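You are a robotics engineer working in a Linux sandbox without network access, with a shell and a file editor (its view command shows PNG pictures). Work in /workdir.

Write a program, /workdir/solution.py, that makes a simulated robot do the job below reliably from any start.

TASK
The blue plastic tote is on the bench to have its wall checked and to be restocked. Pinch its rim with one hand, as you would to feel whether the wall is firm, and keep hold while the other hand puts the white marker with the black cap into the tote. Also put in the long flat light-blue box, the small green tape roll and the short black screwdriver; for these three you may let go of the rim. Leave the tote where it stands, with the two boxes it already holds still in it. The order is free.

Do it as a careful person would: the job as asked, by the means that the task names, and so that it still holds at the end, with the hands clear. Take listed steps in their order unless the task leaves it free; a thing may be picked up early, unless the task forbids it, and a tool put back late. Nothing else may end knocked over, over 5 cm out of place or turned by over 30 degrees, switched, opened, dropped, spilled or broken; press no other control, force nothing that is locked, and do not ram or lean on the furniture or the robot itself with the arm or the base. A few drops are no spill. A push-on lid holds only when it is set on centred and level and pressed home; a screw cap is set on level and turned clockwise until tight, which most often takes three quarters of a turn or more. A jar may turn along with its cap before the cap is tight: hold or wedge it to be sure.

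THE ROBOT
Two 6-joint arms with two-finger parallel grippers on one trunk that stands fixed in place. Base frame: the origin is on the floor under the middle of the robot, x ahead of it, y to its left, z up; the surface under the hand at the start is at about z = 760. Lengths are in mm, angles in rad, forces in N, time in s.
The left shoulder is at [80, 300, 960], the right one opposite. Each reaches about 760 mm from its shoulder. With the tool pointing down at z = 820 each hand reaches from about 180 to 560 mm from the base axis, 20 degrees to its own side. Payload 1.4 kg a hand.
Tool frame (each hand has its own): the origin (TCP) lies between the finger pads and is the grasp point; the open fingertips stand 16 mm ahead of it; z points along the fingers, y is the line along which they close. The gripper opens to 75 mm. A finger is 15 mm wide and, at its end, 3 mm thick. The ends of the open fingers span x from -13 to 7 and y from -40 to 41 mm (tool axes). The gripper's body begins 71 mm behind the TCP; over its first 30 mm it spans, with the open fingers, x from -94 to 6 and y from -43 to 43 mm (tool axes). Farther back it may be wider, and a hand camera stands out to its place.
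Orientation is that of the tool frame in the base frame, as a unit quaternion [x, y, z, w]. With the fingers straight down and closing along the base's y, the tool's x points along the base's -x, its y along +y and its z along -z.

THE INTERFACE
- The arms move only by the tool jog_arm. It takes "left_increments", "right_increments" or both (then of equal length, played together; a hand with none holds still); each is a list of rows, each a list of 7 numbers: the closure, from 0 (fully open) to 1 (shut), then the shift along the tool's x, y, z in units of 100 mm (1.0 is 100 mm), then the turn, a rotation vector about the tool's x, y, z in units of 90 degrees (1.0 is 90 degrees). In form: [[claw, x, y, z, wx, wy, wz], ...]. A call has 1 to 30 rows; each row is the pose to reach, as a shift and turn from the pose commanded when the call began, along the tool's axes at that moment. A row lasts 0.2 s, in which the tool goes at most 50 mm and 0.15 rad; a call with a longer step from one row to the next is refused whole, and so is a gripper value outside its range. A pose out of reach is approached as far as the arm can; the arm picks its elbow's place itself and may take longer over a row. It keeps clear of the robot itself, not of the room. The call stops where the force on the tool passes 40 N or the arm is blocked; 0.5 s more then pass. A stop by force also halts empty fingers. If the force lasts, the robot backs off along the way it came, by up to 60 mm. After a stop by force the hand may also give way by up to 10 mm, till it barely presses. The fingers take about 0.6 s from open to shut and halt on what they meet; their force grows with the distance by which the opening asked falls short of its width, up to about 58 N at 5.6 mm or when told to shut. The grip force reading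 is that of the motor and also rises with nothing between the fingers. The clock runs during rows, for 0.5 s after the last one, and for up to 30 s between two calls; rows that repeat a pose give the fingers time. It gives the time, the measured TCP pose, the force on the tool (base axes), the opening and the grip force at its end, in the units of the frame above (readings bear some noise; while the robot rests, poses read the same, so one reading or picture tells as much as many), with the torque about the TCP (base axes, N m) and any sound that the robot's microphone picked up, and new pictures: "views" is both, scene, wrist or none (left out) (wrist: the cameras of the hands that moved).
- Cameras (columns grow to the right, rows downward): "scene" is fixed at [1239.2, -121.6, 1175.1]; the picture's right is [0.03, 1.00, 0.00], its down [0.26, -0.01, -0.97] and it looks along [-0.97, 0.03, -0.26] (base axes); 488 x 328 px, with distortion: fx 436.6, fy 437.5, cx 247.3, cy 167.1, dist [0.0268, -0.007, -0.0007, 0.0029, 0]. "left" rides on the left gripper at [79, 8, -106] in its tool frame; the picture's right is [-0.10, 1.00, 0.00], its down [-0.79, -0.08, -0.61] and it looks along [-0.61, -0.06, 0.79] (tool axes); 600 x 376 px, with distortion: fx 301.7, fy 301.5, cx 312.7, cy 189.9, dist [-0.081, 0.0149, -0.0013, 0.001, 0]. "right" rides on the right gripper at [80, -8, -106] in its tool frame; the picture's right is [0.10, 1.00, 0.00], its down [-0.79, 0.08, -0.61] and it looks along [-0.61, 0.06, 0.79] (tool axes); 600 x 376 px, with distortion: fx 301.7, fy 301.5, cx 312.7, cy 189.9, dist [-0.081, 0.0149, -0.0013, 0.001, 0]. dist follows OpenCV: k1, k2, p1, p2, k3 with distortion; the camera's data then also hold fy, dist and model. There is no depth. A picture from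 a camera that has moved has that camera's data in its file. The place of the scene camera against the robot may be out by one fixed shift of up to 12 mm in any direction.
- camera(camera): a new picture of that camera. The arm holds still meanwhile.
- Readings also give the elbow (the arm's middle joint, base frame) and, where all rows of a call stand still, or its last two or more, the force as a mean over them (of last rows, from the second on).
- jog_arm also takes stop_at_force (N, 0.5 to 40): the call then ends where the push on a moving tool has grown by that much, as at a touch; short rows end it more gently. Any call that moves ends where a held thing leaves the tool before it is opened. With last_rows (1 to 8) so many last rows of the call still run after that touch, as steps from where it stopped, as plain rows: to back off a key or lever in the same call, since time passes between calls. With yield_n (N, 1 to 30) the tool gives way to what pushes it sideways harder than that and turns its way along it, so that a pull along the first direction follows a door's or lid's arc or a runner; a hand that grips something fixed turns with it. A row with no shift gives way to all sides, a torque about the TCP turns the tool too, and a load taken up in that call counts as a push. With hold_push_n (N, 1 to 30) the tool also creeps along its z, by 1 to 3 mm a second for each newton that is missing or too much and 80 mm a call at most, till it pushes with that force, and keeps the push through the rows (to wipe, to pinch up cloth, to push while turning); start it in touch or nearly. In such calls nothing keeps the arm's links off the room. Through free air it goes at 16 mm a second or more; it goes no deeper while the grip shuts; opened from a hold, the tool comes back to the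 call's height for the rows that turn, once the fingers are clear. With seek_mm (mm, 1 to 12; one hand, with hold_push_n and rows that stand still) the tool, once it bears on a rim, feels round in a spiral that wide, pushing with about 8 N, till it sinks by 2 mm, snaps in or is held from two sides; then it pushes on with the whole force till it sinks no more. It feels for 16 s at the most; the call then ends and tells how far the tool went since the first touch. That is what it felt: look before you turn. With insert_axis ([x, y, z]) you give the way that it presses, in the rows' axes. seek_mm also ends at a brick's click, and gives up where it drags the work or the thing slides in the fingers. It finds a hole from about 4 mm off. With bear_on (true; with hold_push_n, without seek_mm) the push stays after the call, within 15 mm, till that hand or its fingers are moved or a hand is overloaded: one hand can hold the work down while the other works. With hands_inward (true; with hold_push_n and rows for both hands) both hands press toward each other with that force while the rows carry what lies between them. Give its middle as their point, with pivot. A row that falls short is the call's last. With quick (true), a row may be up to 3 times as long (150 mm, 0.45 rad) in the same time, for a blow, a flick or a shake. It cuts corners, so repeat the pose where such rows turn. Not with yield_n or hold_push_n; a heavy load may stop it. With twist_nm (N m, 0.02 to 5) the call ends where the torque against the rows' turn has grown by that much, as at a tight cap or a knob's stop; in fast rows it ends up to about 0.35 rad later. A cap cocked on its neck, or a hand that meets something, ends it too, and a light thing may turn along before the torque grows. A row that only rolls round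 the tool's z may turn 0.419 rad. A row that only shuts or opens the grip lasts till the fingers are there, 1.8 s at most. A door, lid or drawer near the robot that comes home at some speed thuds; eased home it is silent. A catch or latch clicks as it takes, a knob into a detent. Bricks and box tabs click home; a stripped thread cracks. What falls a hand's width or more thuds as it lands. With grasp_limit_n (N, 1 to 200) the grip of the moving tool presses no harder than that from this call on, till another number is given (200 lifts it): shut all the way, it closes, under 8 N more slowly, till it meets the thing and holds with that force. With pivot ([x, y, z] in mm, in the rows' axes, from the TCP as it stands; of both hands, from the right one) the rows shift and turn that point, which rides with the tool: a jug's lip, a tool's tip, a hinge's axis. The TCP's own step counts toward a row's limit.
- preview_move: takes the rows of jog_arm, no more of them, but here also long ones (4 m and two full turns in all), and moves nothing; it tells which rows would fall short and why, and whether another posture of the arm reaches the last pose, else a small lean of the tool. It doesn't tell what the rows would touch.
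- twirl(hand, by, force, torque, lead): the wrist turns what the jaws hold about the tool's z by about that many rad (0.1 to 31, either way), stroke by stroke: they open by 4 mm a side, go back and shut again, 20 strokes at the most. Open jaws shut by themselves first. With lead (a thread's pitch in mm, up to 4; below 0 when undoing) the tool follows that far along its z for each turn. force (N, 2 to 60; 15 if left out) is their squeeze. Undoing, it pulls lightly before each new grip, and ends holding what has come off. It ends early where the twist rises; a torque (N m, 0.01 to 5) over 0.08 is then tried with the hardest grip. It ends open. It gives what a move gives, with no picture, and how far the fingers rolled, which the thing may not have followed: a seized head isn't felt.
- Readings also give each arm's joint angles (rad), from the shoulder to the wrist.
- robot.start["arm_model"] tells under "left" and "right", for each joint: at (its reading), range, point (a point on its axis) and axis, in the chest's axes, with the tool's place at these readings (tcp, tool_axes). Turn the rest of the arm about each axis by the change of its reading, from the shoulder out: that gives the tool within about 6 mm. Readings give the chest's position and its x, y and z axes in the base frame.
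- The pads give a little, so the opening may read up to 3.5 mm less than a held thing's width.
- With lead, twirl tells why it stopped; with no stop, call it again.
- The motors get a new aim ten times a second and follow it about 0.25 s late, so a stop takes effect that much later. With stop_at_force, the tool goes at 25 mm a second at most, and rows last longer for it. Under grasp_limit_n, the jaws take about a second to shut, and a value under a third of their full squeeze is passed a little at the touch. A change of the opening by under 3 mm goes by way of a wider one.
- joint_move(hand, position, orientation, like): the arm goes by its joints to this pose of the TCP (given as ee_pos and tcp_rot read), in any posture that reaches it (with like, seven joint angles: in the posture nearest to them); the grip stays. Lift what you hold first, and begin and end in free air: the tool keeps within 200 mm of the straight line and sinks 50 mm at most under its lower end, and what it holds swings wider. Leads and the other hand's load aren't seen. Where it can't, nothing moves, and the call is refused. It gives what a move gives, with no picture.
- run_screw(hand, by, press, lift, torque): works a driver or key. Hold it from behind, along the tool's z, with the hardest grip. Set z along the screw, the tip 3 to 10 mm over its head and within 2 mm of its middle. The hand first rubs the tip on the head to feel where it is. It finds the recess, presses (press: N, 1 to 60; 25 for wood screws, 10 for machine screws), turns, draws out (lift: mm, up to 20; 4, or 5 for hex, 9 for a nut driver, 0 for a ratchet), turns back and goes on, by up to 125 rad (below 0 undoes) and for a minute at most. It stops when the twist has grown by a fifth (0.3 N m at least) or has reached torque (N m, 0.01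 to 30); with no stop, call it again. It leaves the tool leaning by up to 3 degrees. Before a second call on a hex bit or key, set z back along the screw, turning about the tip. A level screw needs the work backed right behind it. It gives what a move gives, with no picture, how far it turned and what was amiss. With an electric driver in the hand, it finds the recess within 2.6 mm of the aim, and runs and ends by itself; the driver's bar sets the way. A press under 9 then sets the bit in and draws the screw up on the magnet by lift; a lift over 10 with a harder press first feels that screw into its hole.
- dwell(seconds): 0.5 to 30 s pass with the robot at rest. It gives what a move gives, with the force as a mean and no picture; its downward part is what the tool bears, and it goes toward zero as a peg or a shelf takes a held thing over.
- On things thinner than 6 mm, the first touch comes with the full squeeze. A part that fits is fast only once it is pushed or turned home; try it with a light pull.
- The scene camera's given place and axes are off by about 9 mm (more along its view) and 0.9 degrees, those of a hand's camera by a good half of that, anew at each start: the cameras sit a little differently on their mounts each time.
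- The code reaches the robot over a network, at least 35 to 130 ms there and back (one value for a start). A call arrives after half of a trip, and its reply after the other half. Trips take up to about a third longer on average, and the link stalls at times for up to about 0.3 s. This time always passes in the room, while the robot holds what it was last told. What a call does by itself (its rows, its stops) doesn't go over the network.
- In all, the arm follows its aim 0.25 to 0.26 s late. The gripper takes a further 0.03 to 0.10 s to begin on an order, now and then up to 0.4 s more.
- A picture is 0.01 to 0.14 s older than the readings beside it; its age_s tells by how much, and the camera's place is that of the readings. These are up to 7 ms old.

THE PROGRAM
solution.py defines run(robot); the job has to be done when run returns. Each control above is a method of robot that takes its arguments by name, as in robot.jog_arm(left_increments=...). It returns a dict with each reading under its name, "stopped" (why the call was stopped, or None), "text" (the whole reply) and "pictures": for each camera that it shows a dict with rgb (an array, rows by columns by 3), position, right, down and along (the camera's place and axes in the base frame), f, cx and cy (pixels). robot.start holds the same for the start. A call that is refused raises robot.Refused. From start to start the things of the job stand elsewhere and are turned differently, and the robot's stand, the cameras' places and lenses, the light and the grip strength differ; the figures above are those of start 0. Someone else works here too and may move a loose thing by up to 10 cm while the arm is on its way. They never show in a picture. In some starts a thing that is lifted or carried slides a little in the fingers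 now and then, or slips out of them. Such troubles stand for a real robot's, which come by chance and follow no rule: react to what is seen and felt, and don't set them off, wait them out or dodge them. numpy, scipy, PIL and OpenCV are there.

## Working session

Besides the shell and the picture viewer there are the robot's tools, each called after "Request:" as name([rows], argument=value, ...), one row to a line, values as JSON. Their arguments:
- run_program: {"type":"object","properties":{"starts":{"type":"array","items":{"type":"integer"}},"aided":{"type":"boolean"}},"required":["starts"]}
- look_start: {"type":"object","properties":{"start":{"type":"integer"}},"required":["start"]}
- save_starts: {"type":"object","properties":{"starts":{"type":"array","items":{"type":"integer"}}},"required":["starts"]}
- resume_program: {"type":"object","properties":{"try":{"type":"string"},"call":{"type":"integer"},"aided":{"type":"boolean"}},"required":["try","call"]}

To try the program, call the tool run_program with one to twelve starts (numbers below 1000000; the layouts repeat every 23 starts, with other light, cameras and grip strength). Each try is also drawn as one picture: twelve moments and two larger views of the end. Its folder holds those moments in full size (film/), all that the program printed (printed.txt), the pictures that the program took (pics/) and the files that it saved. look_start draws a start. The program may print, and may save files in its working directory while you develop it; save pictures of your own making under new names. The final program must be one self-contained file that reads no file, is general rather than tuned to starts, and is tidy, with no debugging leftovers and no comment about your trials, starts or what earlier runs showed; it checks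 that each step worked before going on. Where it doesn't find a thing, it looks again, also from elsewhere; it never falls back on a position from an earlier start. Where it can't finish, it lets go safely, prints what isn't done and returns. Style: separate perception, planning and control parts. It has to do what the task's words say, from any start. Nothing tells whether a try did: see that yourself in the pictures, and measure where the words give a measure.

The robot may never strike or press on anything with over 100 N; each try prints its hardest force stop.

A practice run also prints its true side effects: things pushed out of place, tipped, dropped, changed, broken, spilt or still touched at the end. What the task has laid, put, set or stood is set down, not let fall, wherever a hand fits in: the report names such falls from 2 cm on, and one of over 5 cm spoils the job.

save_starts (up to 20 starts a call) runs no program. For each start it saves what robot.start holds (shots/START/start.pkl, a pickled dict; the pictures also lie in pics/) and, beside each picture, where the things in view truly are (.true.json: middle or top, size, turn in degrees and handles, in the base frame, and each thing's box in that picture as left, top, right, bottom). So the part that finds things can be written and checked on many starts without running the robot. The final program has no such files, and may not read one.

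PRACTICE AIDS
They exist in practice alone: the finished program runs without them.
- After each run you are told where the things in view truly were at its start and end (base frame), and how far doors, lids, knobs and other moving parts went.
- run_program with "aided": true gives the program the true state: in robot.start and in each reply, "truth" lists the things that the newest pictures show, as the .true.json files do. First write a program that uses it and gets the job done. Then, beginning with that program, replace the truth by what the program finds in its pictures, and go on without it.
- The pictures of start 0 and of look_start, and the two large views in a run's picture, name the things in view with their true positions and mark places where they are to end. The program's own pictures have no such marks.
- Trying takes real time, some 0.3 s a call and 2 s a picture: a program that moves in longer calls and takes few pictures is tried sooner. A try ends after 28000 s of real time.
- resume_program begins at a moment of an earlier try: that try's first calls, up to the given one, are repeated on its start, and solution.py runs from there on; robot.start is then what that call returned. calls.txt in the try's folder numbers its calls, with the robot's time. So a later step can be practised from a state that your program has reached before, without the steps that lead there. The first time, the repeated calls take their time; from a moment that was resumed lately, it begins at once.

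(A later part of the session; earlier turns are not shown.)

View /workdir/dev/sheet0.png

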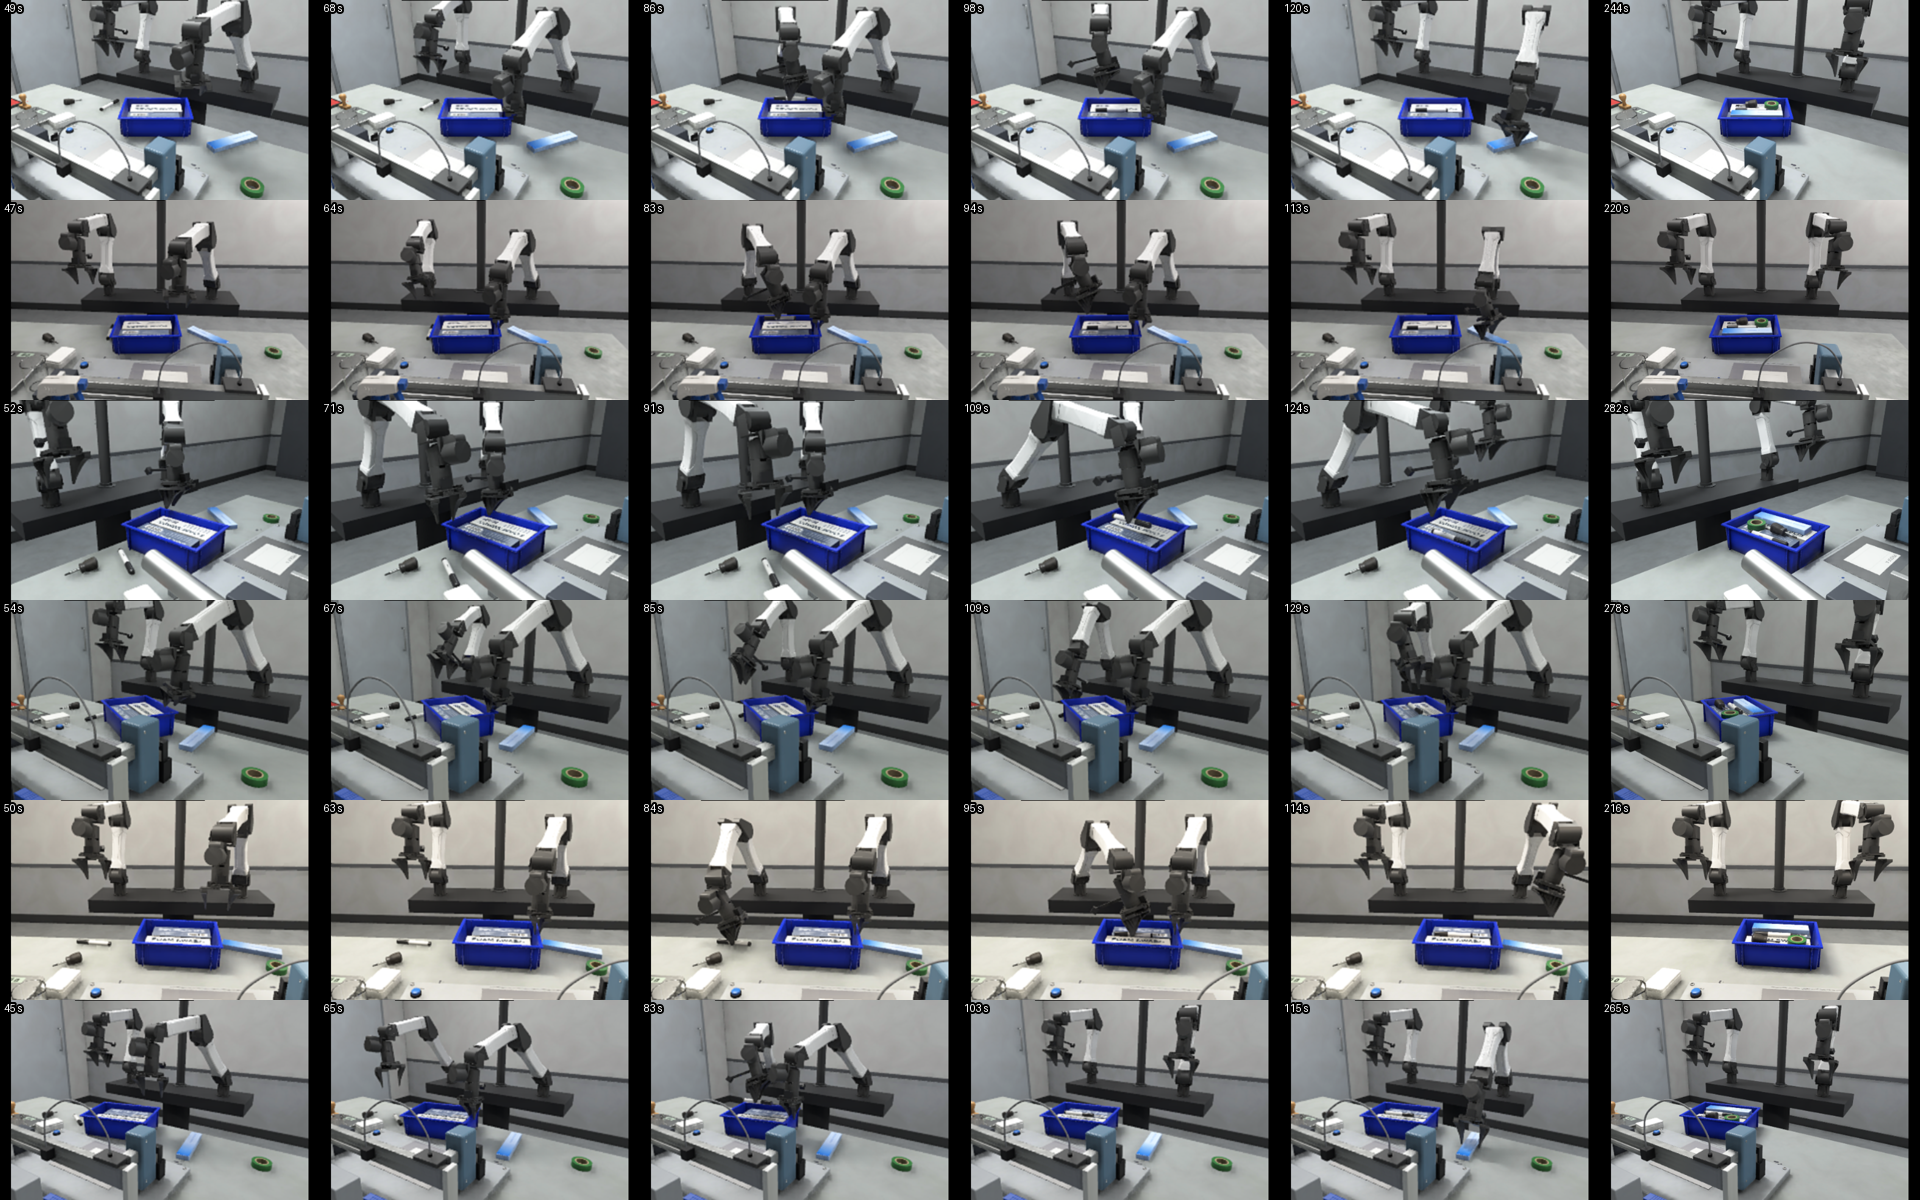

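View /workdir/dev/sheet1.png

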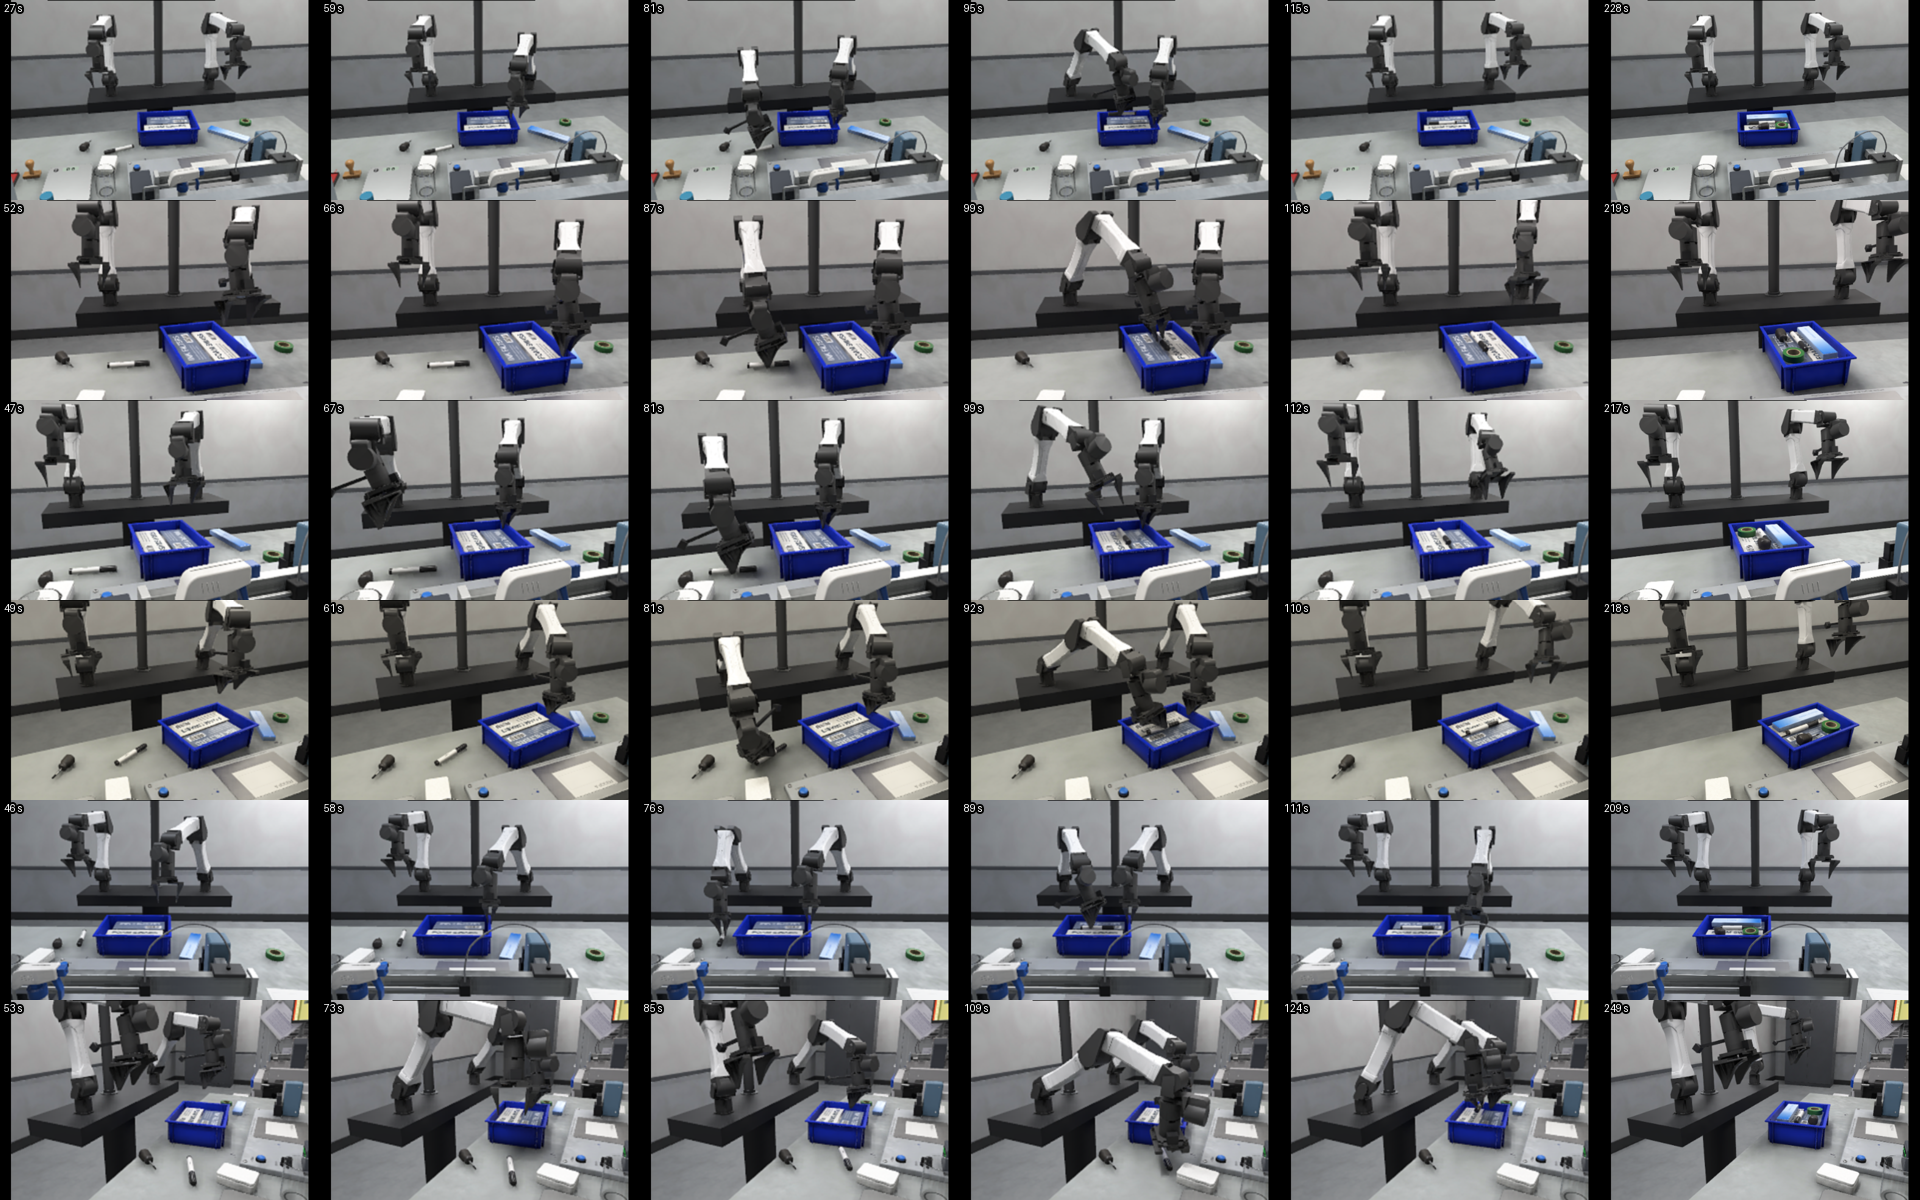

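Request:
run_program(starts=[612,613,614,615,616,617,618,619,620,621,622])

```text
start 612: the program ran to its end; ended at 283 s after 182 calls; force stops 0; side effects: none; picture: runs/042_start612/film.png
truly, at the start (base frame, mm): marker pen middle [478.0, -241.0, 769.0], turned 151.0 degrees; blue tote middle [451.0, -11.0, 804.0], turned 57.0 degrees; nozzle strip box middle [422.0, 289.0, 770.0], turned 40.0 degrees; insulating tape middle [473.0, 497.0, 769.0], turned -67.0 degrees; stubby screwdriver middle [530.0, -379.0, 776.0], turned -111.0 degrees; lint-free foam pad middle [635.0, -275.0, 776.0]; filter box middle [419.0, -42.0, 795.0], turned 147.0 degrees; swab box middle [475.0, 25.0, 795.0], turned 147.0 degrees; bench scale tare button middle [634.0, -475.0, 779.0], slid to -0.0 (shut 0.0, open 2.0); blue print button middle [685.0, -162.0, 788.0], slid to -0.0 (shut 0.0, open 4.0); ink cartridge middle [727.0, 310.0, 835.0], turned -90.0 degrees; bench scale middle [720.0, -420.0, 769.0], turned -90.0 degrees; rubber stamp middle [630.0, -565.0, 799.0], turned -90.0 degrees; lab beaker middle [770.0, -280.0, 807.0], turned -90.0 degrees; cartridge drawer middle [480.0, -40.0, 609.0], slid to 0.0 (shut 0.0, open 340.0); proof printer power switch middle [750.0, -162.0, 790.0], turned to 90.0 degrees (shut 0.0, open 90.0)
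truly, at the end (base frame, mm): marker pen middle [469.0, -23.0, 834.0], turned 147.0 degrees; blue tote middle [451.0, -12.0, 804.0], turned 57.0 degrees; nozzle strip box middle [471.0, 32.0, 836.0], turned -33.0 degrees; insulating tape middle [370.0, -14.0, 835.0], turned -138.0 degrees; stubby screwdriver middle [465.0, -76.0, 842.0], turned -33.0 degrees; filter box middle [418.0, -43.0, 795.0], turned 147.0 degrees; lint-free foam pad middle [635.0, -275.0, 776.0]; bench scale tare button middle [634.0, -475.0, 779.0], slid to -0.0 (shut 0.0, open 2.0); swab box middle [474.0, 24.0, 795.0], turned 147.0 degrees
truly, parts that move: bench scale tare button slides from 0 (shut) to 2 (open) mm: -0 at the start, -0 to -0 on the way, -0 at the end; blue print button slides from 0 (shut) to 4 (open) mm: -0 at the start, -0 to -0 on the way, -0 at the end; cartridge drawer slides from 0 (shut) to 340 (open) mm: 0 at the start, 0 to 0 on the way, 0 at the end; proof printer power switch turns from 0 (shut) to 90 (open) degrees: 90 at the start, 90 to 90 on the way, 90 at the end; tape drawer slides from 0 (shut) to 340 (open) mm: 0 at the start, 0 to 0 on the way, 0 at the end; tool drawer slides from 0 (shut) to 340 (open) mm: 0 at the start, 0 to 0 on the way, 0 at the end; proof head slides from 0 (shut) to 350 (open) mm: 0 at the start, 0 to 0 on the way, 0 at the end
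light-blue box: it has slipped out of the fingers
tape roll: the tape roll isn't seen where it was
The marker is in the tote.
The light-blue box is in the tote.
The tape roll is in the tote.
The screwdriver is in the tote.

start 613: the program ran to its end; ended at 216 s after 142 calls; force stops 0; side effects: none; picture: runs/042_start613/film.png
truly, at the start (base frame, mm): marker pen middle [429.0, -387.0, 769.0], turned 151.0 degrees; blue tote middle [418.0, -88.0, 804.0], turned -123.0 degrees; nozzle strip box middle [496.0, 229.0, 770.0], turned 84.0 degrees; insulating tape middle [448.0, 392.0, 769.0], turned -12.0 degrees; stubby screwdriver middle [450.0, -512.0, 776.0], turned -146.0 degrees; swab box middle [395.0, -124.0, 795.0], turned -33.0 degrees; lint-free foam pad middle [585.0, -375.0, 776.0]; blue print button middle [635.0, -262.0, 788.0], slid to -0.0 (shut 0.0, open 4.0); filter box middle [450.0, -57.0, 795.0], turned -33.0 degrees; ink cartridge middle [677.0, 210.0, 835.0], turned -90.0 degrees; proof printer power switch middle [700.0, -262.0, 790.0], turned to 90.0 degrees (shut 0.0, open 90.0); lab beaker middle [720.0, -380.0, 807.0], turned -90.0 degrees; bench scale tare button middle [584.0, -575.0, 779.0], slid to -0.0 (shut 0.0, open 2.0); proof head middle [742.0, 210.0, 865.0], slid to 0.0 (shut 0.0, open 350.0); bench scale middle [670.0, -520.0, 769.0], turned -90.0 degrees; proof sheet middle [755.0, 440.0, 760.0], its own corners [[708.0, 517.0, 760.0], [697.0, 370.0, 760.0], [802.0, 363.0, 760.0], [813.0, 510.0, 760.0]], 100% lying open
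truly, at the end (base frame, mm): marker pen middle [433.0, -99.0, 833.0], turned 147.0 degrees; blue tote middle [418.0, -88.0, 804.0], turned -123.0 degrees; nozzle strip box middle [437.0, -44.0, 836.0], turned 147.0 degrees; insulating tape middle [335.0, -94.0, 835.0], turned -149.0 degrees; stubby screwdriver middle [428.0, -157.0, 842.0], turned 148.0 degrees; swab box middle [392.0, -127.0, 795.0], turned -33.0 degrees; lint-free foam pad middle [585.0, -375.0, 776.0]; filter box middle [450.0, -57.0, 795.0], turned -33.0 degrees; blue print button middle [635.0, -262.0, 788.0], slid to -0.0 (shut 0.0, open 4.0); tool drawer middle [430.0, 310.0, 609.0], slid to 0.0 (shut 0.0, open 340.0); bench scale tare button middle [584.0, -575.0, 779.0], slid to -0.0 (shut 0.0, open 2.0)
truly, parts that move: blue print button slides from 0 (shut) to 4 (open) mm: -0 at the start, -0 to -0 on the way, -0 at the end; proof printer power switch turns from 0 (shut) to 90 (open) degrees: 90 at the start, 90 to 90 on the way, 90 at the end; bench scale tare button slides from 0 (shut) to 2 (open) mm: -0 at the start, -0 to -0 on the way, -0 at the end; proof head slides from 0 (shut) to 350 (open) mm: 0 at the start, 0 to 0 on the way, 0 at the end; cartridge drawer slides from 0 (shut) to 340 (open) mm: 0 at the start, 0 to 0 on the way, 0 at the end; tape drawer slides from 0 (shut) to 340 (open) mm: 0 at the start, 0 to 0 on the way, 0 at the end; tool drawer slides from 0 (shut) to 340 (open) mm: 0 at the start, 0 to 0 on the way, 0 at the end
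The marker is in the tote.
The light-blue box is in the tote.
The tape roll is in the tote.
The screwdriver is in the tote.

start 614: the program ran to its end; ended at 214 s after 140 calls; force stops 0; side effects: none; picture: runs/042_start614/film.png
truly, at the start (base frame, mm): marker pen middle [545.0, -221.0, 769.0], turned 166.0 degrees; blue tote middle [445.0, -16.0, 804.0], turned 62.0 degrees; nozzle strip box middle [444.0, 204.0, 770.0], turned 12.0 degrees; insulating tape middle [527.0, 502.0, 769.0], turned 155.0 degrees; stubby screwdriver middle [368.0, -242.0, 776.0], turned -134.0 degrees; lint-free foam pad middle [635.0, -325.0, 776.0]; filter box middle [416.0, -49.0, 795.0], turned 152.0 degrees; swab box middle [465.0, 22.0, 795.0], turned 152.0 degrees; blue print button middle [685.0, -212.0, 788.0], slid to -0.0 (shut 0.0, open 4.0); ink cartridge middle [727.0, 260.0, 835.0], turned -90.0 degrees; cartridge drawer middle [480.0, -90.0, 609.0], slid to 0.0 (shut 0.0, open 340.0); proof printer power switch middle [750.0, -212.0, 790.0], turned to 90.0 degrees (shut 0.0, open 90.0); bench scale middle [720.0, -470.0, 769.0], turned -90.0 degrees; lab beaker middle [770.0, -330.0, 807.0], turned -90.0 degrees; proof head middle [792.0, 260.0, 865.0], slid to 0.0 (shut 0.0, open 350.0); rubber stamp middle [630.0, -615.0, 799.0], turned -90.0 degrees
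truly, at the end (base frame, mm): marker pen middle [468.0, -27.0, 835.0], turned 152.0 degrees; blue tote middle [445.0, -16.0, 804.0], turned 62.0 degrees; nozzle strip box middle [463.0, 28.0, 836.0], turned -29.0 degrees; insulating tape middle [365.0, -28.0, 835.0], turned 34.0 degrees; stubby screwdriver middle [462.0, -79.0, 842.0], turned 154.0 degrees; filter box middle [416.0, -49.0, 795.0], turned 152.0 degrees; swab box middle [465.0, 22.0, 795.0], turned 152.0 degrees; lint-free foam pad middle [635.0, -325.0, 776.0]; tool drawer middle [480.0, 360.0, 609.0], slid to 0.0 (shut 0.0, open 340.0)
truly, parts that move: blue print button slides from 0 (shut) to 4 (open) mm: -0 at the start, -0 to -0 on the way, -0 at the end; cartridge drawer slides from 0 (shut) to 340 (open) mm: 0 at the start, 0 to 0 on the way, 0 at the end; proof printer power switch turns from 0 (shut) to 90 (open) degrees: 90 at the start, 90 to 90 on the way, 90 at the end; proof head slides from 0 (shut) to 350 (open) mm: 0 at the start, 0 to 0 on the way, 0 at the end; tape drawer slides from 0 (shut) to 340 (open) mm: 0 at the start, 0 to 0 on the way, 0 at the end; bench scale tare button slides from 0 (shut) to 2 (open) mm: -0 at the start, -0 to -0 on the way, -0 at the end; tool drawer slides from 0 (shut) to 340 (open) mm: 0 at the start, 0 to 0 on the way, 0 at the end
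The marker is in the tote.
The light-blue box is in the tote.
The tape roll is in the tote.
The screwdriver is in the tote.

start 615: the program ran to its end; ended at 219 s after 141 calls; force stops 0; side effects: none; picture: runs/042_start615/film.png
truly, at the start (base frame, mm): marker pen middle [434.0, -154.0, 769.0], turned -176.0 degrees; blue tote middle [477.0, 61.0, 804.0], turned 173.0 degrees; nozzle strip box middle [478.0, 394.0, 770.0], turned 97.0 degrees; insulating tape middle [565.0, 487.0, 769.0], turned 177.0 degrees; stubby screwdriver middle [595.0, -414.0, 776.0], turned 148.0 degrees; swab box middle [434.0, 66.0, 795.0], turned -97.0 degrees; filter box middle [519.0, 46.0, 795.0], turned -97.0 degrees; lint-free foam pad middle [685.0, -275.0, 776.0]; tool drawer middle [530.0, 410.0, 609.0], slid to 0.0 (shut 0.0, open 340.0); tape drawer middle [530.0, -490.0, 609.0], slid to 0.0 (shut 0.0, open 340.0); blue print button middle [735.0, -162.0, 788.0], slid to -0.0 (shut 0.0, open 4.0); rubber stamp middle [680.0, -565.0, 799.0], turned -90.0 degrees; cartridge drawer middle [530.0, -40.0, 609.0], slid to 0.0 (shut 0.0, open 340.0); bench scale middle [770.0, -420.0, 769.0], turned -90.0 degrees; lab beaker middle [820.0, -280.0, 807.0], turned -90.0 degrees; proof printer power switch middle [800.0, -162.0, 790.0], turned to 90.0 degrees (shut 0.0, open 90.0)
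truly, at the end (base frame, mm): marker pen middle [472.0, 43.0, 834.0], turned -97.0 degrees; blue tote middle [477.0, 60.0, 804.0], turned 173.0 degrees; nozzle strip box middle [429.0, 67.0, 836.0], turned -97.0 degrees; insulating tape middle [532.0, 117.0, 835.0], turned 173.0 degrees; stubby screwdriver middle [525.0, 14.0, 842.0], turned -97.0 degrees; swab box middle [434.0, 65.0, 795.0], turned -97.0 degrees; filter box middle [516.0, 46.0, 795.0], turned -97.0 degrees; lint-free foam pad middle [685.0, -275.0, 776.0]
truly, parts that move: tool drawer slides from 0 (shut) to 340 (open) mm: 0 at the start, 0 to 0 on the way, 0 at the end; tape drawer slides from 0 (shut) to 340 (open) mm: 0 at the start, 0 to 0 on the way, 0 at the end; blue print button slides from 0 (shut) to 4 (open) mm: -0 at the start, -0 to -0 on the way, -0 at the end; cartridge drawer slides from 0 (shut) to 340 (open) mm: 0 at the start, 0 to 0 on the way, 0 at the end; proof printer power switch turns from 0 (shut) to 90 (open) degrees: 90 at the start, 90 to 90 on the way, 90 at the end; bench scale tare button slides from 0 (shut) to 2 (open) mm: -0 at the start, -0 to -0 on the way, -0 at the end; proof head slides from 0 (shut) to 350 (open) mm: 0 at the start, 0 to 0 on the way, 0 at the end
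The marker is in the tote.
The light-blue box is in the tote.
The tape roll is in the tote.
The screwdriver is in the tote.

start 616: the program ran to its end; ended at 252 s after 164 calls; force stops 0; side effects: none; picture: runs/042_start616/film.png
truly, at the start (base frame, mm): marker pen middle [354.0, -273.0, 769.0], turned 80.0 degrees; blue tote middle [441.0, -49.0, 804.0], turned 107.0 degrees; nozzle strip box middle [592.0, 326.0, 770.0], turned 94.0 degrees; insulating tape middle [424.0, 460.0, 769.0], turned -57.0 degrees; stubby screwdriver middle [440.0, -280.0, 776.0], turned 69.0 degrees; filter box middle [444.0, -93.0, 795.0], turned -163.0 degrees; lint-free foam pad middle [635.0, -325.0, 776.0]; swab box middle [428.0, -8.0, 795.0], turned -163.0 degrees; blue print button middle [685.0, -212.0, 788.0], slid to -0.0 (shut 0.0, open 4.0); ink cartridge middle [727.0, 260.0, 835.0], turned -90.0 degrees; bench scale tare button middle [634.0, -525.0, 779.0], slid to -0.0 (shut 0.0, open 2.0); cartridge drawer middle [480.0, -90.0, 609.0], slid to 0.0 (shut 0.0, open 340.0); proof printer power switch middle [750.0, -212.0, 790.0], turned to 90.0 degrees (shut 0.0, open 90.0); bench scale middle [720.0, -470.0, 769.0], turned -90.0 degrees; lab beaker middle [770.0, -330.0, 807.0], turned -90.0 degrees; proof head middle [792.0, 260.0, 865.0], slid to 0.0 (shut 0.0, open 350.0)
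truly, at the end (base frame, mm): marker pen middle [425.0, -56.0, 833.0], turned 17.0 degrees; blue tote middle [442.0, -49.0, 804.0], turned 107.0 degrees; nozzle strip box middle [410.0, -9.0, 836.0], turned -163.0 degrees; insulating tape middle [389.0, -118.0, 835.0], turned -146.0 degrees; stubby screwdriver middle [490.0, -73.0, 842.0], turned 47.0 degrees; filter box middle [442.0, -95.0, 795.0], turned -163.0 degrees; swab box middle [429.0, -7.0, 795.0], turned -163.0 degrees; lint-free foam pad middle [635.0, -325.0, 776.0]; tool drawer middle [480.0, 360.0, 609.0], slid to 0.0 (shut 0.0, open 340.0)
truly, parts that move: blue print button slides from 0 (shut) to 4 (open) mm: -0 at the start, -0 to -0 on the way, -0 at the end; bench scale tare button slides from 0 (shut) to 2 (open) mm: -0 at the start, -0 to -0 on the way, -0 at the end; cartridge drawer slides from 0 (shut) to 340 (open) mm: 0 at the start, 0 to 0 on the way, 0 at the end; proof printer power switch turns from 0 (shut) to 90 (open) degrees: 90 at the start, 90 to 90 on the way, 90 at the end; proof head slides from 0 (shut) to 350 (open) mm: 0 at the start, 0 to 0 on the way, 0 at the end; tape drawer slides from 0 (shut) to 340 (open) mm: 0 at the start, 0 to 0 on the way, 0 at the end; tool drawer slides from 0 (shut) to 340 (open) mm: 0 at the start, 0 to 0 on the way, 0 at the end
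light-blue box: it has slipped out of the fingers
The marker is in the tote.
The light-blue box is in the tote.
The tape roll is in the tote.
The screwdriver is in the tote.

start 617: the program ran to its end; ended at 233 s after 146 calls; force stops 0; side effects: none; picture: runs/042_start617/film.png
truly, at the start (base frame, mm): marker pen middle [469.0, -383.0, 769.0], turned -3.0 degrees; blue tote middle [499.0, -78.0, 804.0], turned 13.0 degrees; nozzle strip box middle [371.0, 249.0, 770.0], turned -101.0 degrees; insulating tape middle [487.0, 377.0, 769.0], turned -169.0 degrees; stubby screwdriver middle [472.0, -495.0, 776.0], turned -84.0 degrees; filter box middle [455.0, -78.0, 795.0], turned 103.0 degrees; lint-free foam pad middle [635.0, -375.0, 776.0]; swab box middle [541.0, -68.0, 795.0], turned 103.0 degrees; blue print button middle [685.0, -262.0, 788.0], slid to -0.0 (shut 0.0, open 4.0); cartridge drawer middle [480.0, -140.0, 609.0], slid to 0.0 (shut 0.0, open 340.0); ink cartridge middle [727.0, 210.0, 835.0], turned -90.0 degrees; proof printer power switch middle [750.0, -262.0, 790.0], turned to 90.0 degrees (shut 0.0, open 90.0); bench scale tare button middle [634.0, -575.0, 779.0], slid to -0.0 (shut 0.0, open 2.0); lab beaker middle [770.0, -380.0, 807.0], turned -90.0 degrees; proof head middle [792.0, 210.0, 865.0], slid to 0.0 (shut 0.0, open 350.0); bench scale middle [720.0, -520.0, 769.0], turned -90.0 degrees
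truly, at the end (base frame, mm): marker pen middle [504.0, -95.0, 834.0], turned 103.0 degrees; blue tote middle [500.0, -79.0, 804.0], turned 13.0 degrees; nozzle strip box middle [452.0, -86.0, 836.0], turned 103.0 degrees; insulating tape middle [532.0, -6.0, 835.0], turned 158.0 degrees; stubby screwdriver middle [566.0, -105.0, 842.0], turned 104.0 degrees; filter box middle [454.0, -79.0, 795.0], turned 103.0 degrees; lint-free foam pad middle [635.0, -375.0, 776.0]; swab box middle [542.0, -69.0, 795.0], turned 103.0 degrees; tool drawer middle [480.0, 310.0, 609.0], slid to 0.0 (shut 0.0, open 340.0); blue print button middle [685.0, -262.0, 788.0], slid to -0.0 (shut 0.0, open 4.0)
truly, parts that move: blue print button slides from 0 (shut) to 4 (open) mm: -0 at the start, -0 to -0 on the way, -0 at the end; cartridge drawer slides from 0 (shut) to 340 (open) mm: 0 at the start, 0 to 0 on the way, 0 at the end; proof printer power switch turns from 0 (shut) to 90 (open) degrees: 90 at the start, 90 to 90 on the way, 90 at the end; bench scale tare button slides from 0 (shut) to 2 (open) mm: -0 at the start, -0 to -0 on the way, -0 at the end; proof head slides from 0 (shut) to 350 (open) mm: 0 at the start, 0 to 0 on the way, 0 at the end; tape drawer slides from 0 (shut) to 340 (open) mm: 0 at the start, 0 to 0 on the way, 0 at the end; tool drawer slides from 0 (shut) to 340 (open) mm: 0 at the start, 0 to 0 on the way, 0 at the end; cleaner spray bottle trigger turns from 0 (shut) to 20 (open) degrees: -0 at the start, -0 to -0 on the way, -0 at the end
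The marker is in the tote.
The light-blue box is in the tote.
The tape roll is in the tote.
The screwdriver is in the tote.

start 618: the program ran to its end; ended at 255 s after 163 calls; force stops 0; side effects: none; picture: runs/042_start618/film.png
truly, at the start (base frame, mm): marker pen middle [494.0, -205.0, 769.0], turned -11.0 degrees; blue tote middle [416.0, -35.0, 804.0], turned -89.0 degrees; nozzle strip box middle [490.0, 268.0, 770.0], turned 75.0 degrees; insulating tape middle [335.0, 346.0, 769.0], turned -121.0 degrees; stubby screwdriver middle [503.0, -455.0, 776.0], turned -109.0 degrees; lint-free foam pad middle [585.0, -325.0, 776.0]; swab box middle [417.0, -78.0, 795.0], turned 1.0 degrees; blue print button middle [635.0, -212.0, 788.0], slid to -0.0 (shut 0.0, open 4.0); ink cartridge middle [677.0, 260.0, 835.0], turned -90.0 degrees; filter box middle [425.0, 8.0, 795.0], turned 1.0 degrees; bench scale tare button middle [584.0, -525.0, 779.0], slid to -0.0 (shut 0.0, open 2.0); proof printer power switch middle [700.0, -212.0, 790.0], turned to 90.0 degrees (shut 0.0, open 90.0); lab beaker middle [720.0, -330.0, 807.0], turned -90.0 degrees; bench scale middle [670.0, -470.0, 769.0], turned -90.0 degrees; proof head middle [742.0, 260.0, 865.0], slid to 0.0 (shut 0.0, open 350.0); rubber stamp middle [580.0, -615.0, 799.0], turned -90.0 degrees
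truly, at the end (base frame, mm): marker pen middle [394.0, -37.0, 834.0], turned 1.0 degrees; blue tote middle [416.0, -36.0, 804.0], turned -89.0 degrees; nozzle strip box middle [411.0, 13.0, 836.0], turned 0.0 degrees; insulating tape middle [351.0, -84.0, 835.0], turned 151.0 degrees; stubby screwdriver middle [462.0, -81.0, 842.0], turned -177.0 degrees; swab box middle [418.0, -78.0, 795.0], turned 1.0 degrees; lint-free foam pad middle [585.0, -325.0, 776.0]; filter box middle [426.0, 8.0, 795.0], turned 1.0 degrees; tool drawer middle [430.0, 360.0, 609.0], slid to 0.0 (shut 0.0, open 340.0); bench scale tare button middle [584.0, -525.0, 779.0], slid to -0.0 (shut 0.0, open 2.0); blue print button middle [635.0, -212.0, 788.0], slid to -0.0 (shut 0.0, open 4.0); ink cartridge middle [677.0, 260.0, 835.0], turned -90.0 degrees
truly, parts that move: blue print button slides from 0 (shut) to 4 (open) mm: -0 at the start, -0 to -0 on the way, -0 at the end; bench scale tare button slides from 0 (shut) to 2 (open) mm: -0 at the start, -0 to -0 on the way, -0 at the end; proof printer power switch turns from 0 (shut) to 90 (open) degrees: 90 at the start, 90 to 90 on the way, 90 at the end; proof head slides from 0 (shut) to 350 (open) mm: 0 at the start, 0 to 0 on the way, 0 at the end; tool drawer slides from 0 (shut) to 340 (open) mm: 0 at the start, 0 to 0 on the way, 0 at the end; cartridge drawer slides from 0 (shut) to 340 (open) mm: 0 at the start, 0 to 0 on the way, 0 at the end; tape drawer slides from 0 (shut) to 340 (open) mm: 0 at the start, 0 to 0 on the way, 0 at the end
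The marker is in the tote.
The light-blue box is in the tote.
The tape roll is in the tote.
The screwdriver is in the tote.

start 619: the program ran to its end; ended at 213 s after 137 calls; force stops 0; side effects: none; picture: runs/042_start619/film.png
truly, at the start (base frame, mm): marker pen middle [414.0, -228.0, 769.0], turned 151.0 degrees; blue tote middle [432.0, -3.0, 804.0], turned -19.0 degrees; nozzle strip box middle [512.0, 322.0, 770.0], turned 99.0 degrees; insulating tape middle [386.0, 483.0, 769.0], turned -134.0 degrees; stubby screwdriver middle [466.0, -355.0, 776.0], turned 36.0 degrees; lint-free foam pad middle [635.0, -275.0, 776.0]; filter box middle [395.0, 21.0, 795.0], turned 71.0 degrees; swab box middle [473.0, -17.0, 795.0], turned 71.0 degrees; ink cartridge middle [727.0, 310.0, 835.0], turned -90.0 degrees; blue print button middle [685.0, -162.0, 788.0], slid to -0.0 (shut 0.0, open 4.0); bench scale middle [720.0, -420.0, 769.0], turned -90.0 degrees; rubber stamp middle [630.0, -565.0, 799.0], turned -90.0 degrees; lab beaker middle [770.0, -280.0, 807.0], turned -90.0 degrees; cartridge drawer middle [480.0, -40.0, 609.0], slid to 0.0 (shut 0.0, open 340.0); proof printer power switch middle [750.0, -162.0, 790.0], turned to 90.0 degrees (shut 0.0, open 90.0); proof head middle [792.0, 310.0, 865.0], slid to 0.0 (shut 0.0, open 350.0)
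truly, at the end (base frame, mm): marker pen middle [424.0, -22.0, 834.0], turned -109.0 degrees; blue tote middle [432.0, -4.0, 804.0], turned -19.0 degrees; nozzle strip box middle [386.0, 11.0, 836.0], turned 71.0 degrees; insulating tape middle [499.0, 39.0, 835.0], turned -155.0 degrees; stubby screwdriver middle [462.0, -63.0, 842.0], turned 68.0 degrees; filter box middle [394.0, 19.0, 795.0], turned 71.0 degrees; swab box middle [472.0, -19.0, 795.0], turned 71.0 degrees; lint-free foam pad middle [635.0, -275.0, 776.0]; bench scale tare button middle [634.0, -475.0, 779.0], slid to -0.0 (shut 0.0, open 2.0); tool drawer middle [480.0, 410.0, 609.0], slid to 0.0 (shut 0.0, open 340.0)
truly, parts that move: blue print button slides from 0 (shut) to 4 (open) mm: -0 at the start, -0 to -0 on the way, -0 at the end; cartridge drawer slides from 0 (shut) to 340 (open) mm: 0 at the start, 0 to 0 on the way, 0 at the end; proof printer power switch turns from 0 (shut) to 90 (open) degrees: 90 at the start, 90 to 90 on the way, 90 at the end; proof head slides from 0 (shut) to 350 (open) mm: 0 at the start, 0 to 0 on the way, 0 at the end; tape drawer slides from 0 (shut) to 340 (open) mm: 0 at the start, 0 to 0 on the way, 0 at the end; bench scale tare button slides from 0 (shut) to 2 (open) mm: -0 at the start, -0 to -0 on the way, -0 at the end; tool drawer slides from 0 (shut) to 340 (open) mm: 0 at the start, 0 to 0 on the way, 0 at the end
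The marker is in the tote.
The light-blue box is in the tote.
The tape roll is in the tote.
The screwdriver is in the tote.

start 620: the program ran to its end; ended at 208 s after 137 calls; force stops 0; side effects: none; picture: runs/042_start620/film.png
truly, at the start (base frame, mm): marker pen middle [400.0, -180.0, 769.0], turned -8.0 degrees; blue tote middle [417.0, 16.0, 804.0], turned -14.0 degrees; nozzle strip box middle [531.0, 397.0, 770.0], turned -67.0 degrees; insulating tape middle [413.0, 378.0, 769.0], turned -76.0 degrees; stubby screwdriver middle [461.0, -363.0, 776.0], turned -104.0 degrees; lint-free foam pad middle [635.0, -275.0, 776.0]; filter box middle [378.0, 36.0, 795.0], turned 76.0 degrees; swab box middle [459.0, 5.0, 795.0], turned 76.0 degrees; blue print button middle [685.0, -162.0, 788.0], slid to -0.0 (shut 0.0, open 4.0); ink cartridge middle [727.0, 310.0, 835.0], turned -90.0 degrees; bench scale middle [720.0, -420.0, 769.0], turned -90.0 degrees; rubber stamp middle [630.0, -565.0, 799.0], turned -90.0 degrees; lab beaker middle [770.0, -280.0, 807.0], turned -90.0 degrees; cartridge drawer middle [480.0, -40.0, 609.0], slid to 0.0 (shut 0.0, open 340.0); proof printer power switch middle [750.0, -162.0, 790.0], turned to 90.0 degrees (shut 0.0, open 90.0); proof head middle [792.0, 310.0, 865.0], slid to 0.0 (shut 0.0, open 350.0)
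truly, at the end (base frame, mm): marker pen middle [414.0, 0.0, 834.0], turned 76.0 degrees; blue tote middle [417.0, 16.0, 804.0], turned -14.0 degrees; nozzle strip box middle [369.0, 28.0, 836.0], turned -104.0 degrees; insulating tape middle [479.0, 67.0, 835.0], turned -94.0 degrees; stubby screwdriver middle [450.0, -39.0, 842.0], turned 78.0 degrees; filter box middle [378.0, 36.0, 795.0], turned 76.0 degrees; lint-free foam pad middle [635.0, -275.0, 776.0]; swab box middle [459.0, 5.0, 795.0], turned 76.0 degrees; bench scale tare button middle [634.0, -475.0, 779.0], slid to -0.0 (shut 0.0, open 2.0); tool drawer middle [480.0, 410.0, 609.0], slid to 0.0 (shut 0.0, open 340.0)
truly, parts that move: blue print button slides from 0 (shut) to 4 (open) mm: -0 at the start, -0 to -0 on the way, -0 at the end; cartridge drawer slides from 0 (shut) to 340 (open) mm: 0 at the start, 0 to 0 on the way, 0 at the end; proof printer power switch turns from 0 (shut) to 90 (open) degrees: 90 at the start, 90 to 90 on the way, 90 at the end; proof head slides from 0 (shut) to 350 (open) mm: 0 at the start, 0 to 0 on the way, 0 at the end; tape drawer slides from 0 (shut) to 340 (open) mm: 0 at the start, 0 to 0 on the way, 0 at the end; tool drawer slides from 0 (shut) to 340 (open) mm: 0 at the start, 0 to 0 on the way, 0 at the end; bench scale tare button slides from 0 (shut) to 2 (open) mm: -0 at the start, -0 to -0 on the way, -0 at the end
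The marker is in the tote.
The light-blue box is in the tote.
The tape roll is in the tote.
The screwdriver is in the tote.

start 621: the program ran to its end; ended at 256 s after 167 calls; force stops 0; side effects: none; picture: runs/042_start621/film.png
truly, at the start (base frame, mm): marker pen middle [432.0, -302.0, 769.0], turned 20.0 degrees; blue tote middle [455.0, -116.0, 804.0], turned 77.0 degrees; nozzle strip box middle [526.0, 177.0, 770.0], turned 100.0 degrees; insulating tape middle [405.0, 265.0, 769.0], turned -84.0 degrees; stubby screwdriver middle [498.0, -407.0, 776.0], turned -164.0 degrees; filter box middle [435.0, -156.0, 795.0], turned 167.0 degrees; swab box middle [465.0, -74.0, 795.0], turned 167.0 degrees; lint-free foam pad middle [635.0, -375.0, 776.0]; blue print button middle [685.0, -262.0, 788.0], slid to -0.0 (shut 0.0, open 4.0); cartridge drawer middle [480.0, -140.0, 609.0], slid to 0.0 (shut 0.0, open 340.0); ink cartridge middle [727.0, 210.0, 835.0], turned -90.0 degrees; proof printer power switch middle [750.0, -262.0, 790.0], turned to 90.0 degrees (shut 0.0, open 90.0); bench scale tare button middle [634.0, -575.0, 779.0], slid to -0.0 (shut 0.0, open 2.0); proof head middle [792.0, 210.0, 865.0], slid to 0.0 (shut 0.0, open 350.0); bench scale middle [720.0, -520.0, 769.0], turned -90.0 degrees; rubber stamp middle [630.0, -665.0, 799.0], turned -90.0 degrees
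truly, at the end (base frame, mm): marker pen middle [465.0, -182.0, 835.0], turned -13.0 degrees; blue tote middle [455.0, -117.0, 804.0], turned 77.0 degrees; nozzle strip box middle [460.0, -66.0, 836.0], turned 166.0 degrees; insulating tape middle [386.0, -114.0, 835.0], turned -154.0 degrees; stubby screwdriver middle [500.0, -139.0, 835.0], turned 164.0 degrees; filter box middle [435.0, -157.0, 795.0], turned 167.0 degrees; swab box middle [465.0, -75.0, 795.0], turned 166.0 degrees; lint-free foam pad middle [638.0, -377.0, 776.0]; tool drawer middle [480.0, 310.0, 609.0], slid to 0.0 (shut 0.0, open 340.0)
truly, parts that move: blue print button slides from 0 (shut) to 4 (open) mm: -0 at the start, -0 to -0 on the way, -0 at the end; cartridge drawer slides from 0 (shut) to 340 (open) mm: 0 at the start, 0 to 0 on the way, 0 at the end; proof printer power switch turns from 0 (shut) to 90 (open) degrees: 90 at the start, 90 to 90 on the way, 90 at the end; bench scale tare button slides from 0 (shut) to 2 (open) mm: -0 at the start, -0 to -0 on the way, -0 at the end; proof head slides from 0 (shut) to 350 (open) mm: 0 at the start, 0 to 0 on the way, 0 at the end; tape drawer slides from 0 (shut) to 340 (open) mm: 0 at the start, 0 to 0 on the way, 0 at the end; tool drawer slides from 0 (shut) to 340 (open) mm: 0 at the start, 0 to 0 on the way, 0 at the end
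screwdriver: it has slipped out of the fingers
The marker is in the tote.
The light-blue box is in the tote.
The tape roll is in the tote.
The screwdriver is in the tote.

start 622: the program ran to its end; ended at 287 s after 180 calls; force stops 0; side effects: none; picture: runs/042_start622/film.png
truly, at the start (base frame, mm): marker pen middle [529.0, -230.0, 769.0], turned -10.0 degrees; blue tote middle [412.0, -37.0, 804.0], turned -176.0 degrees; nozzle strip box middle [447.0, 221.0, 770.0], turned -155.0 degrees; insulating tape middle [572.0, 449.0, 769.0], turned 113.0 degrees; stubby screwdriver middle [503.0, -348.0, 776.0], turned 114.0 degrees; lint-free foam pad middle [635.0, -325.0, 776.0]; swab box middle [369.0, -40.0, 795.0], turned -86.0 degrees; filter box middle [456.0, -44.0, 795.0], turned -86.0 degrees; blue print button middle [685.0, -212.0, 788.0], slid to -0.0 (shut 0.0, open 4.0); ink cartridge middle [727.0, 260.0, 835.0], turned -90.0 degrees; bench scale tare button middle [634.0, -525.0, 779.0], slid to -0.0 (shut 0.0, open 2.0); cartridge drawer middle [480.0, -90.0, 609.0], slid to 0.0 (shut 0.0, open 340.0); proof printer power switch middle [750.0, -212.0, 790.0], turned to 90.0 degrees (shut 0.0, open 90.0); bench scale middle [720.0, -470.0, 769.0], turned -90.0 degrees; lab beaker middle [770.0, -330.0, 807.0], turned -90.0 degrees; proof head middle [792.0, 260.0, 865.0], slid to 0.0 (shut 0.0, open 350.0)
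truly, at the end (base frame, mm): marker pen middle [414.0, -61.0, 834.0], turned 93.0 degrees; blue tote middle [412.0, -38.0, 804.0], turned -176.0 degrees; nozzle strip box middle [362.0, -37.0, 836.0], turned 94.0 degrees; insulating tape middle [455.0, 29.0, 835.0], turned 117.0 degrees; stubby screwdriver middle [467.0, -76.0, 842.0], turned -87.0 degrees; swab box middle [369.0, -40.0, 795.0], turned -87.0 degrees; filter box middle [454.0, -47.0, 795.0], turned -87.0 degrees; lint-free foam pad middle [635.0, -325.0, 776.0]; tool drawer middle [480.0, 360.0, 609.0], slid to 0.0 (shut 0.0, open 340.0)
truly, parts that move: blue print button slides from 0 (shut) to 4 (open) mm: -0 at the start, -0 to -0 on the way, -0 at the end; bench scale tare button slides from 0 (shut) to 2 (open) mm: -0 at the start, -0 to -0 on the way, -0 at the end; cartridge drawer slides from 0 (shut) to 340 (open) mm: 0 at the start, 0 to 0 on the way, 0 at the end; proof printer power switch turns from 0 (shut) to 90 (open) degrees: 90 at the start, 90 to 90 on the way, 90 at the end; proof head slides from 0 (shut) to 350 (open) mm: 0 at the start, 0 to 0 on the way, 0 at the end; tape drawer slides from 0 (shut) to 340 (open) mm: 0 at the start, 0 to 0 on the way, 0 at the end; tool drawer slides from 0 (shut) to 340 (open) mm: 0 at the start, 0 to 0 on the way, 0 at the end
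tape roll: the tape roll isn't seen where it was
The marker is in the tote.
The light-blue box is in the tote.
The tape roll is in the tote.
The screwdriver is in the tote.
```

View /workdir/runs/042_start621/film.png

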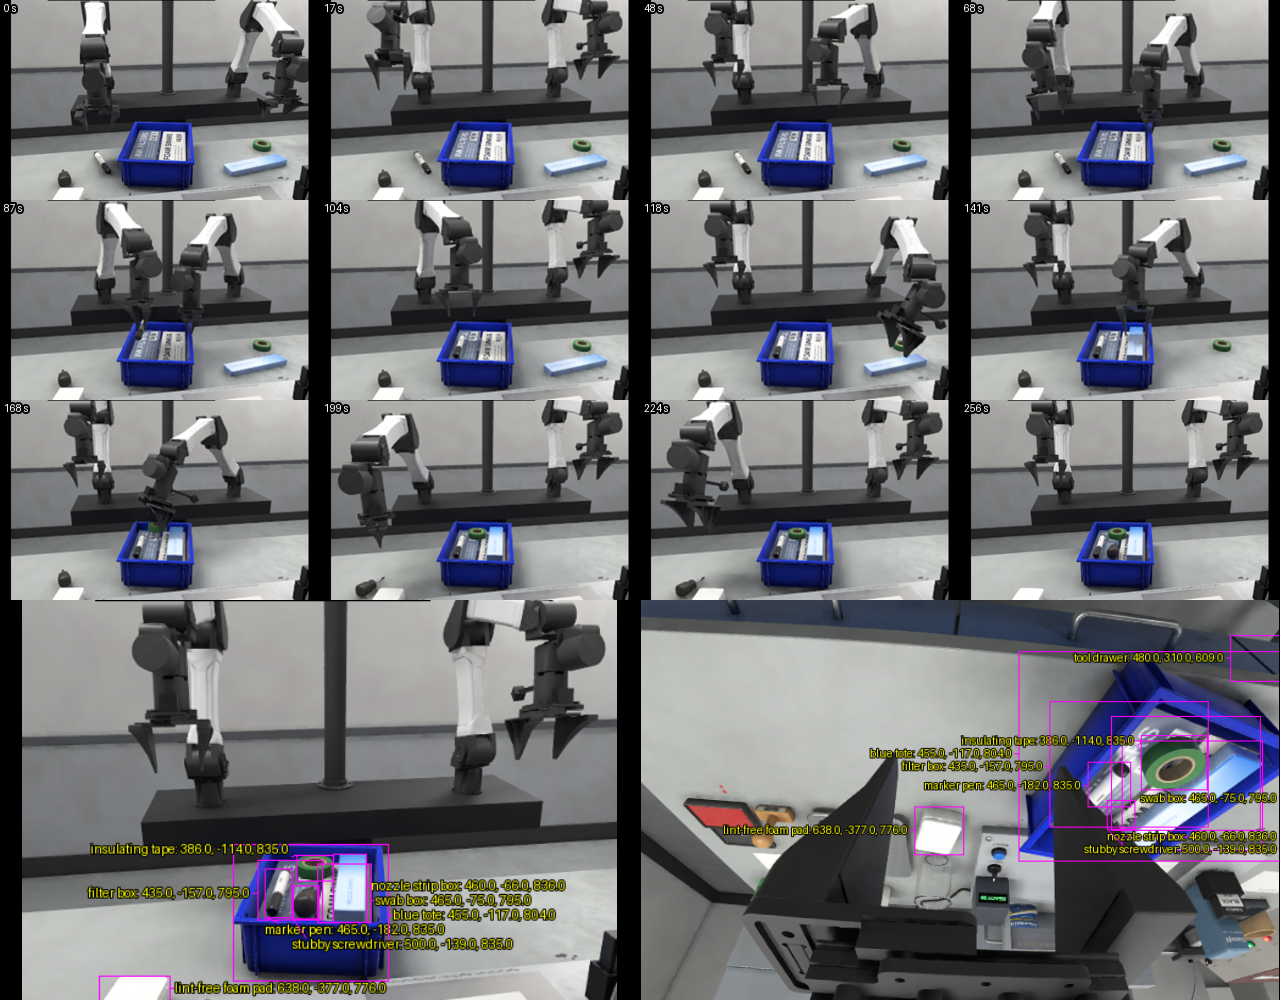

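```bash
cd /workdir && python3 - <<'E'
from PIL import Image
rows=[]
for s in range(612,623):
    im=Image.open(f'runs/042_start{s}/film.png')
    tiles=[im.crop((320*(i%4),200*(i//4),320*(i%4)+320,200*(i//4)+200)) for i in (3,4,5,6,11)]
    rows.append(tiles)
for k in range(2):
    W=Image.new('RGB',(320*5,200*6))
    for r,t in enumerate(rows[k*6:k*6+6]):
        for c,x in enumerate(t): W.paste(x,(320*c,200*r))
    W.save(f'dev/sheet{k}.png')
E
ls runs/042_start621/pics | grep png | tr '\n' ' '
```

```text
000_left.png 000_right.png 000_scene.png 003_left.png 006_left.png 008_left.png 011_left.png 016_right.png 018_right.png 021_right.png 023_right.png 027_left.png 030_left.png 036_left.png 043_right.png 046_right.png 051_right.png 057_right.png 061_right.png 072_right.png 080_left.png 083_left.png 088_left.png 095_left.png 098_left.png 108_left.png 110_left.png 114_left.png 118_left.png 123_left.png 125_left.png 135_left.png 139_right.png 142_right.png 147_right.png 154_right.png 158_right.png 160_right.png 163_right.png 165_right.png 168_right.png 172_right.png 177_right.png 183_right.png 185_right.png 195_right.png 
```

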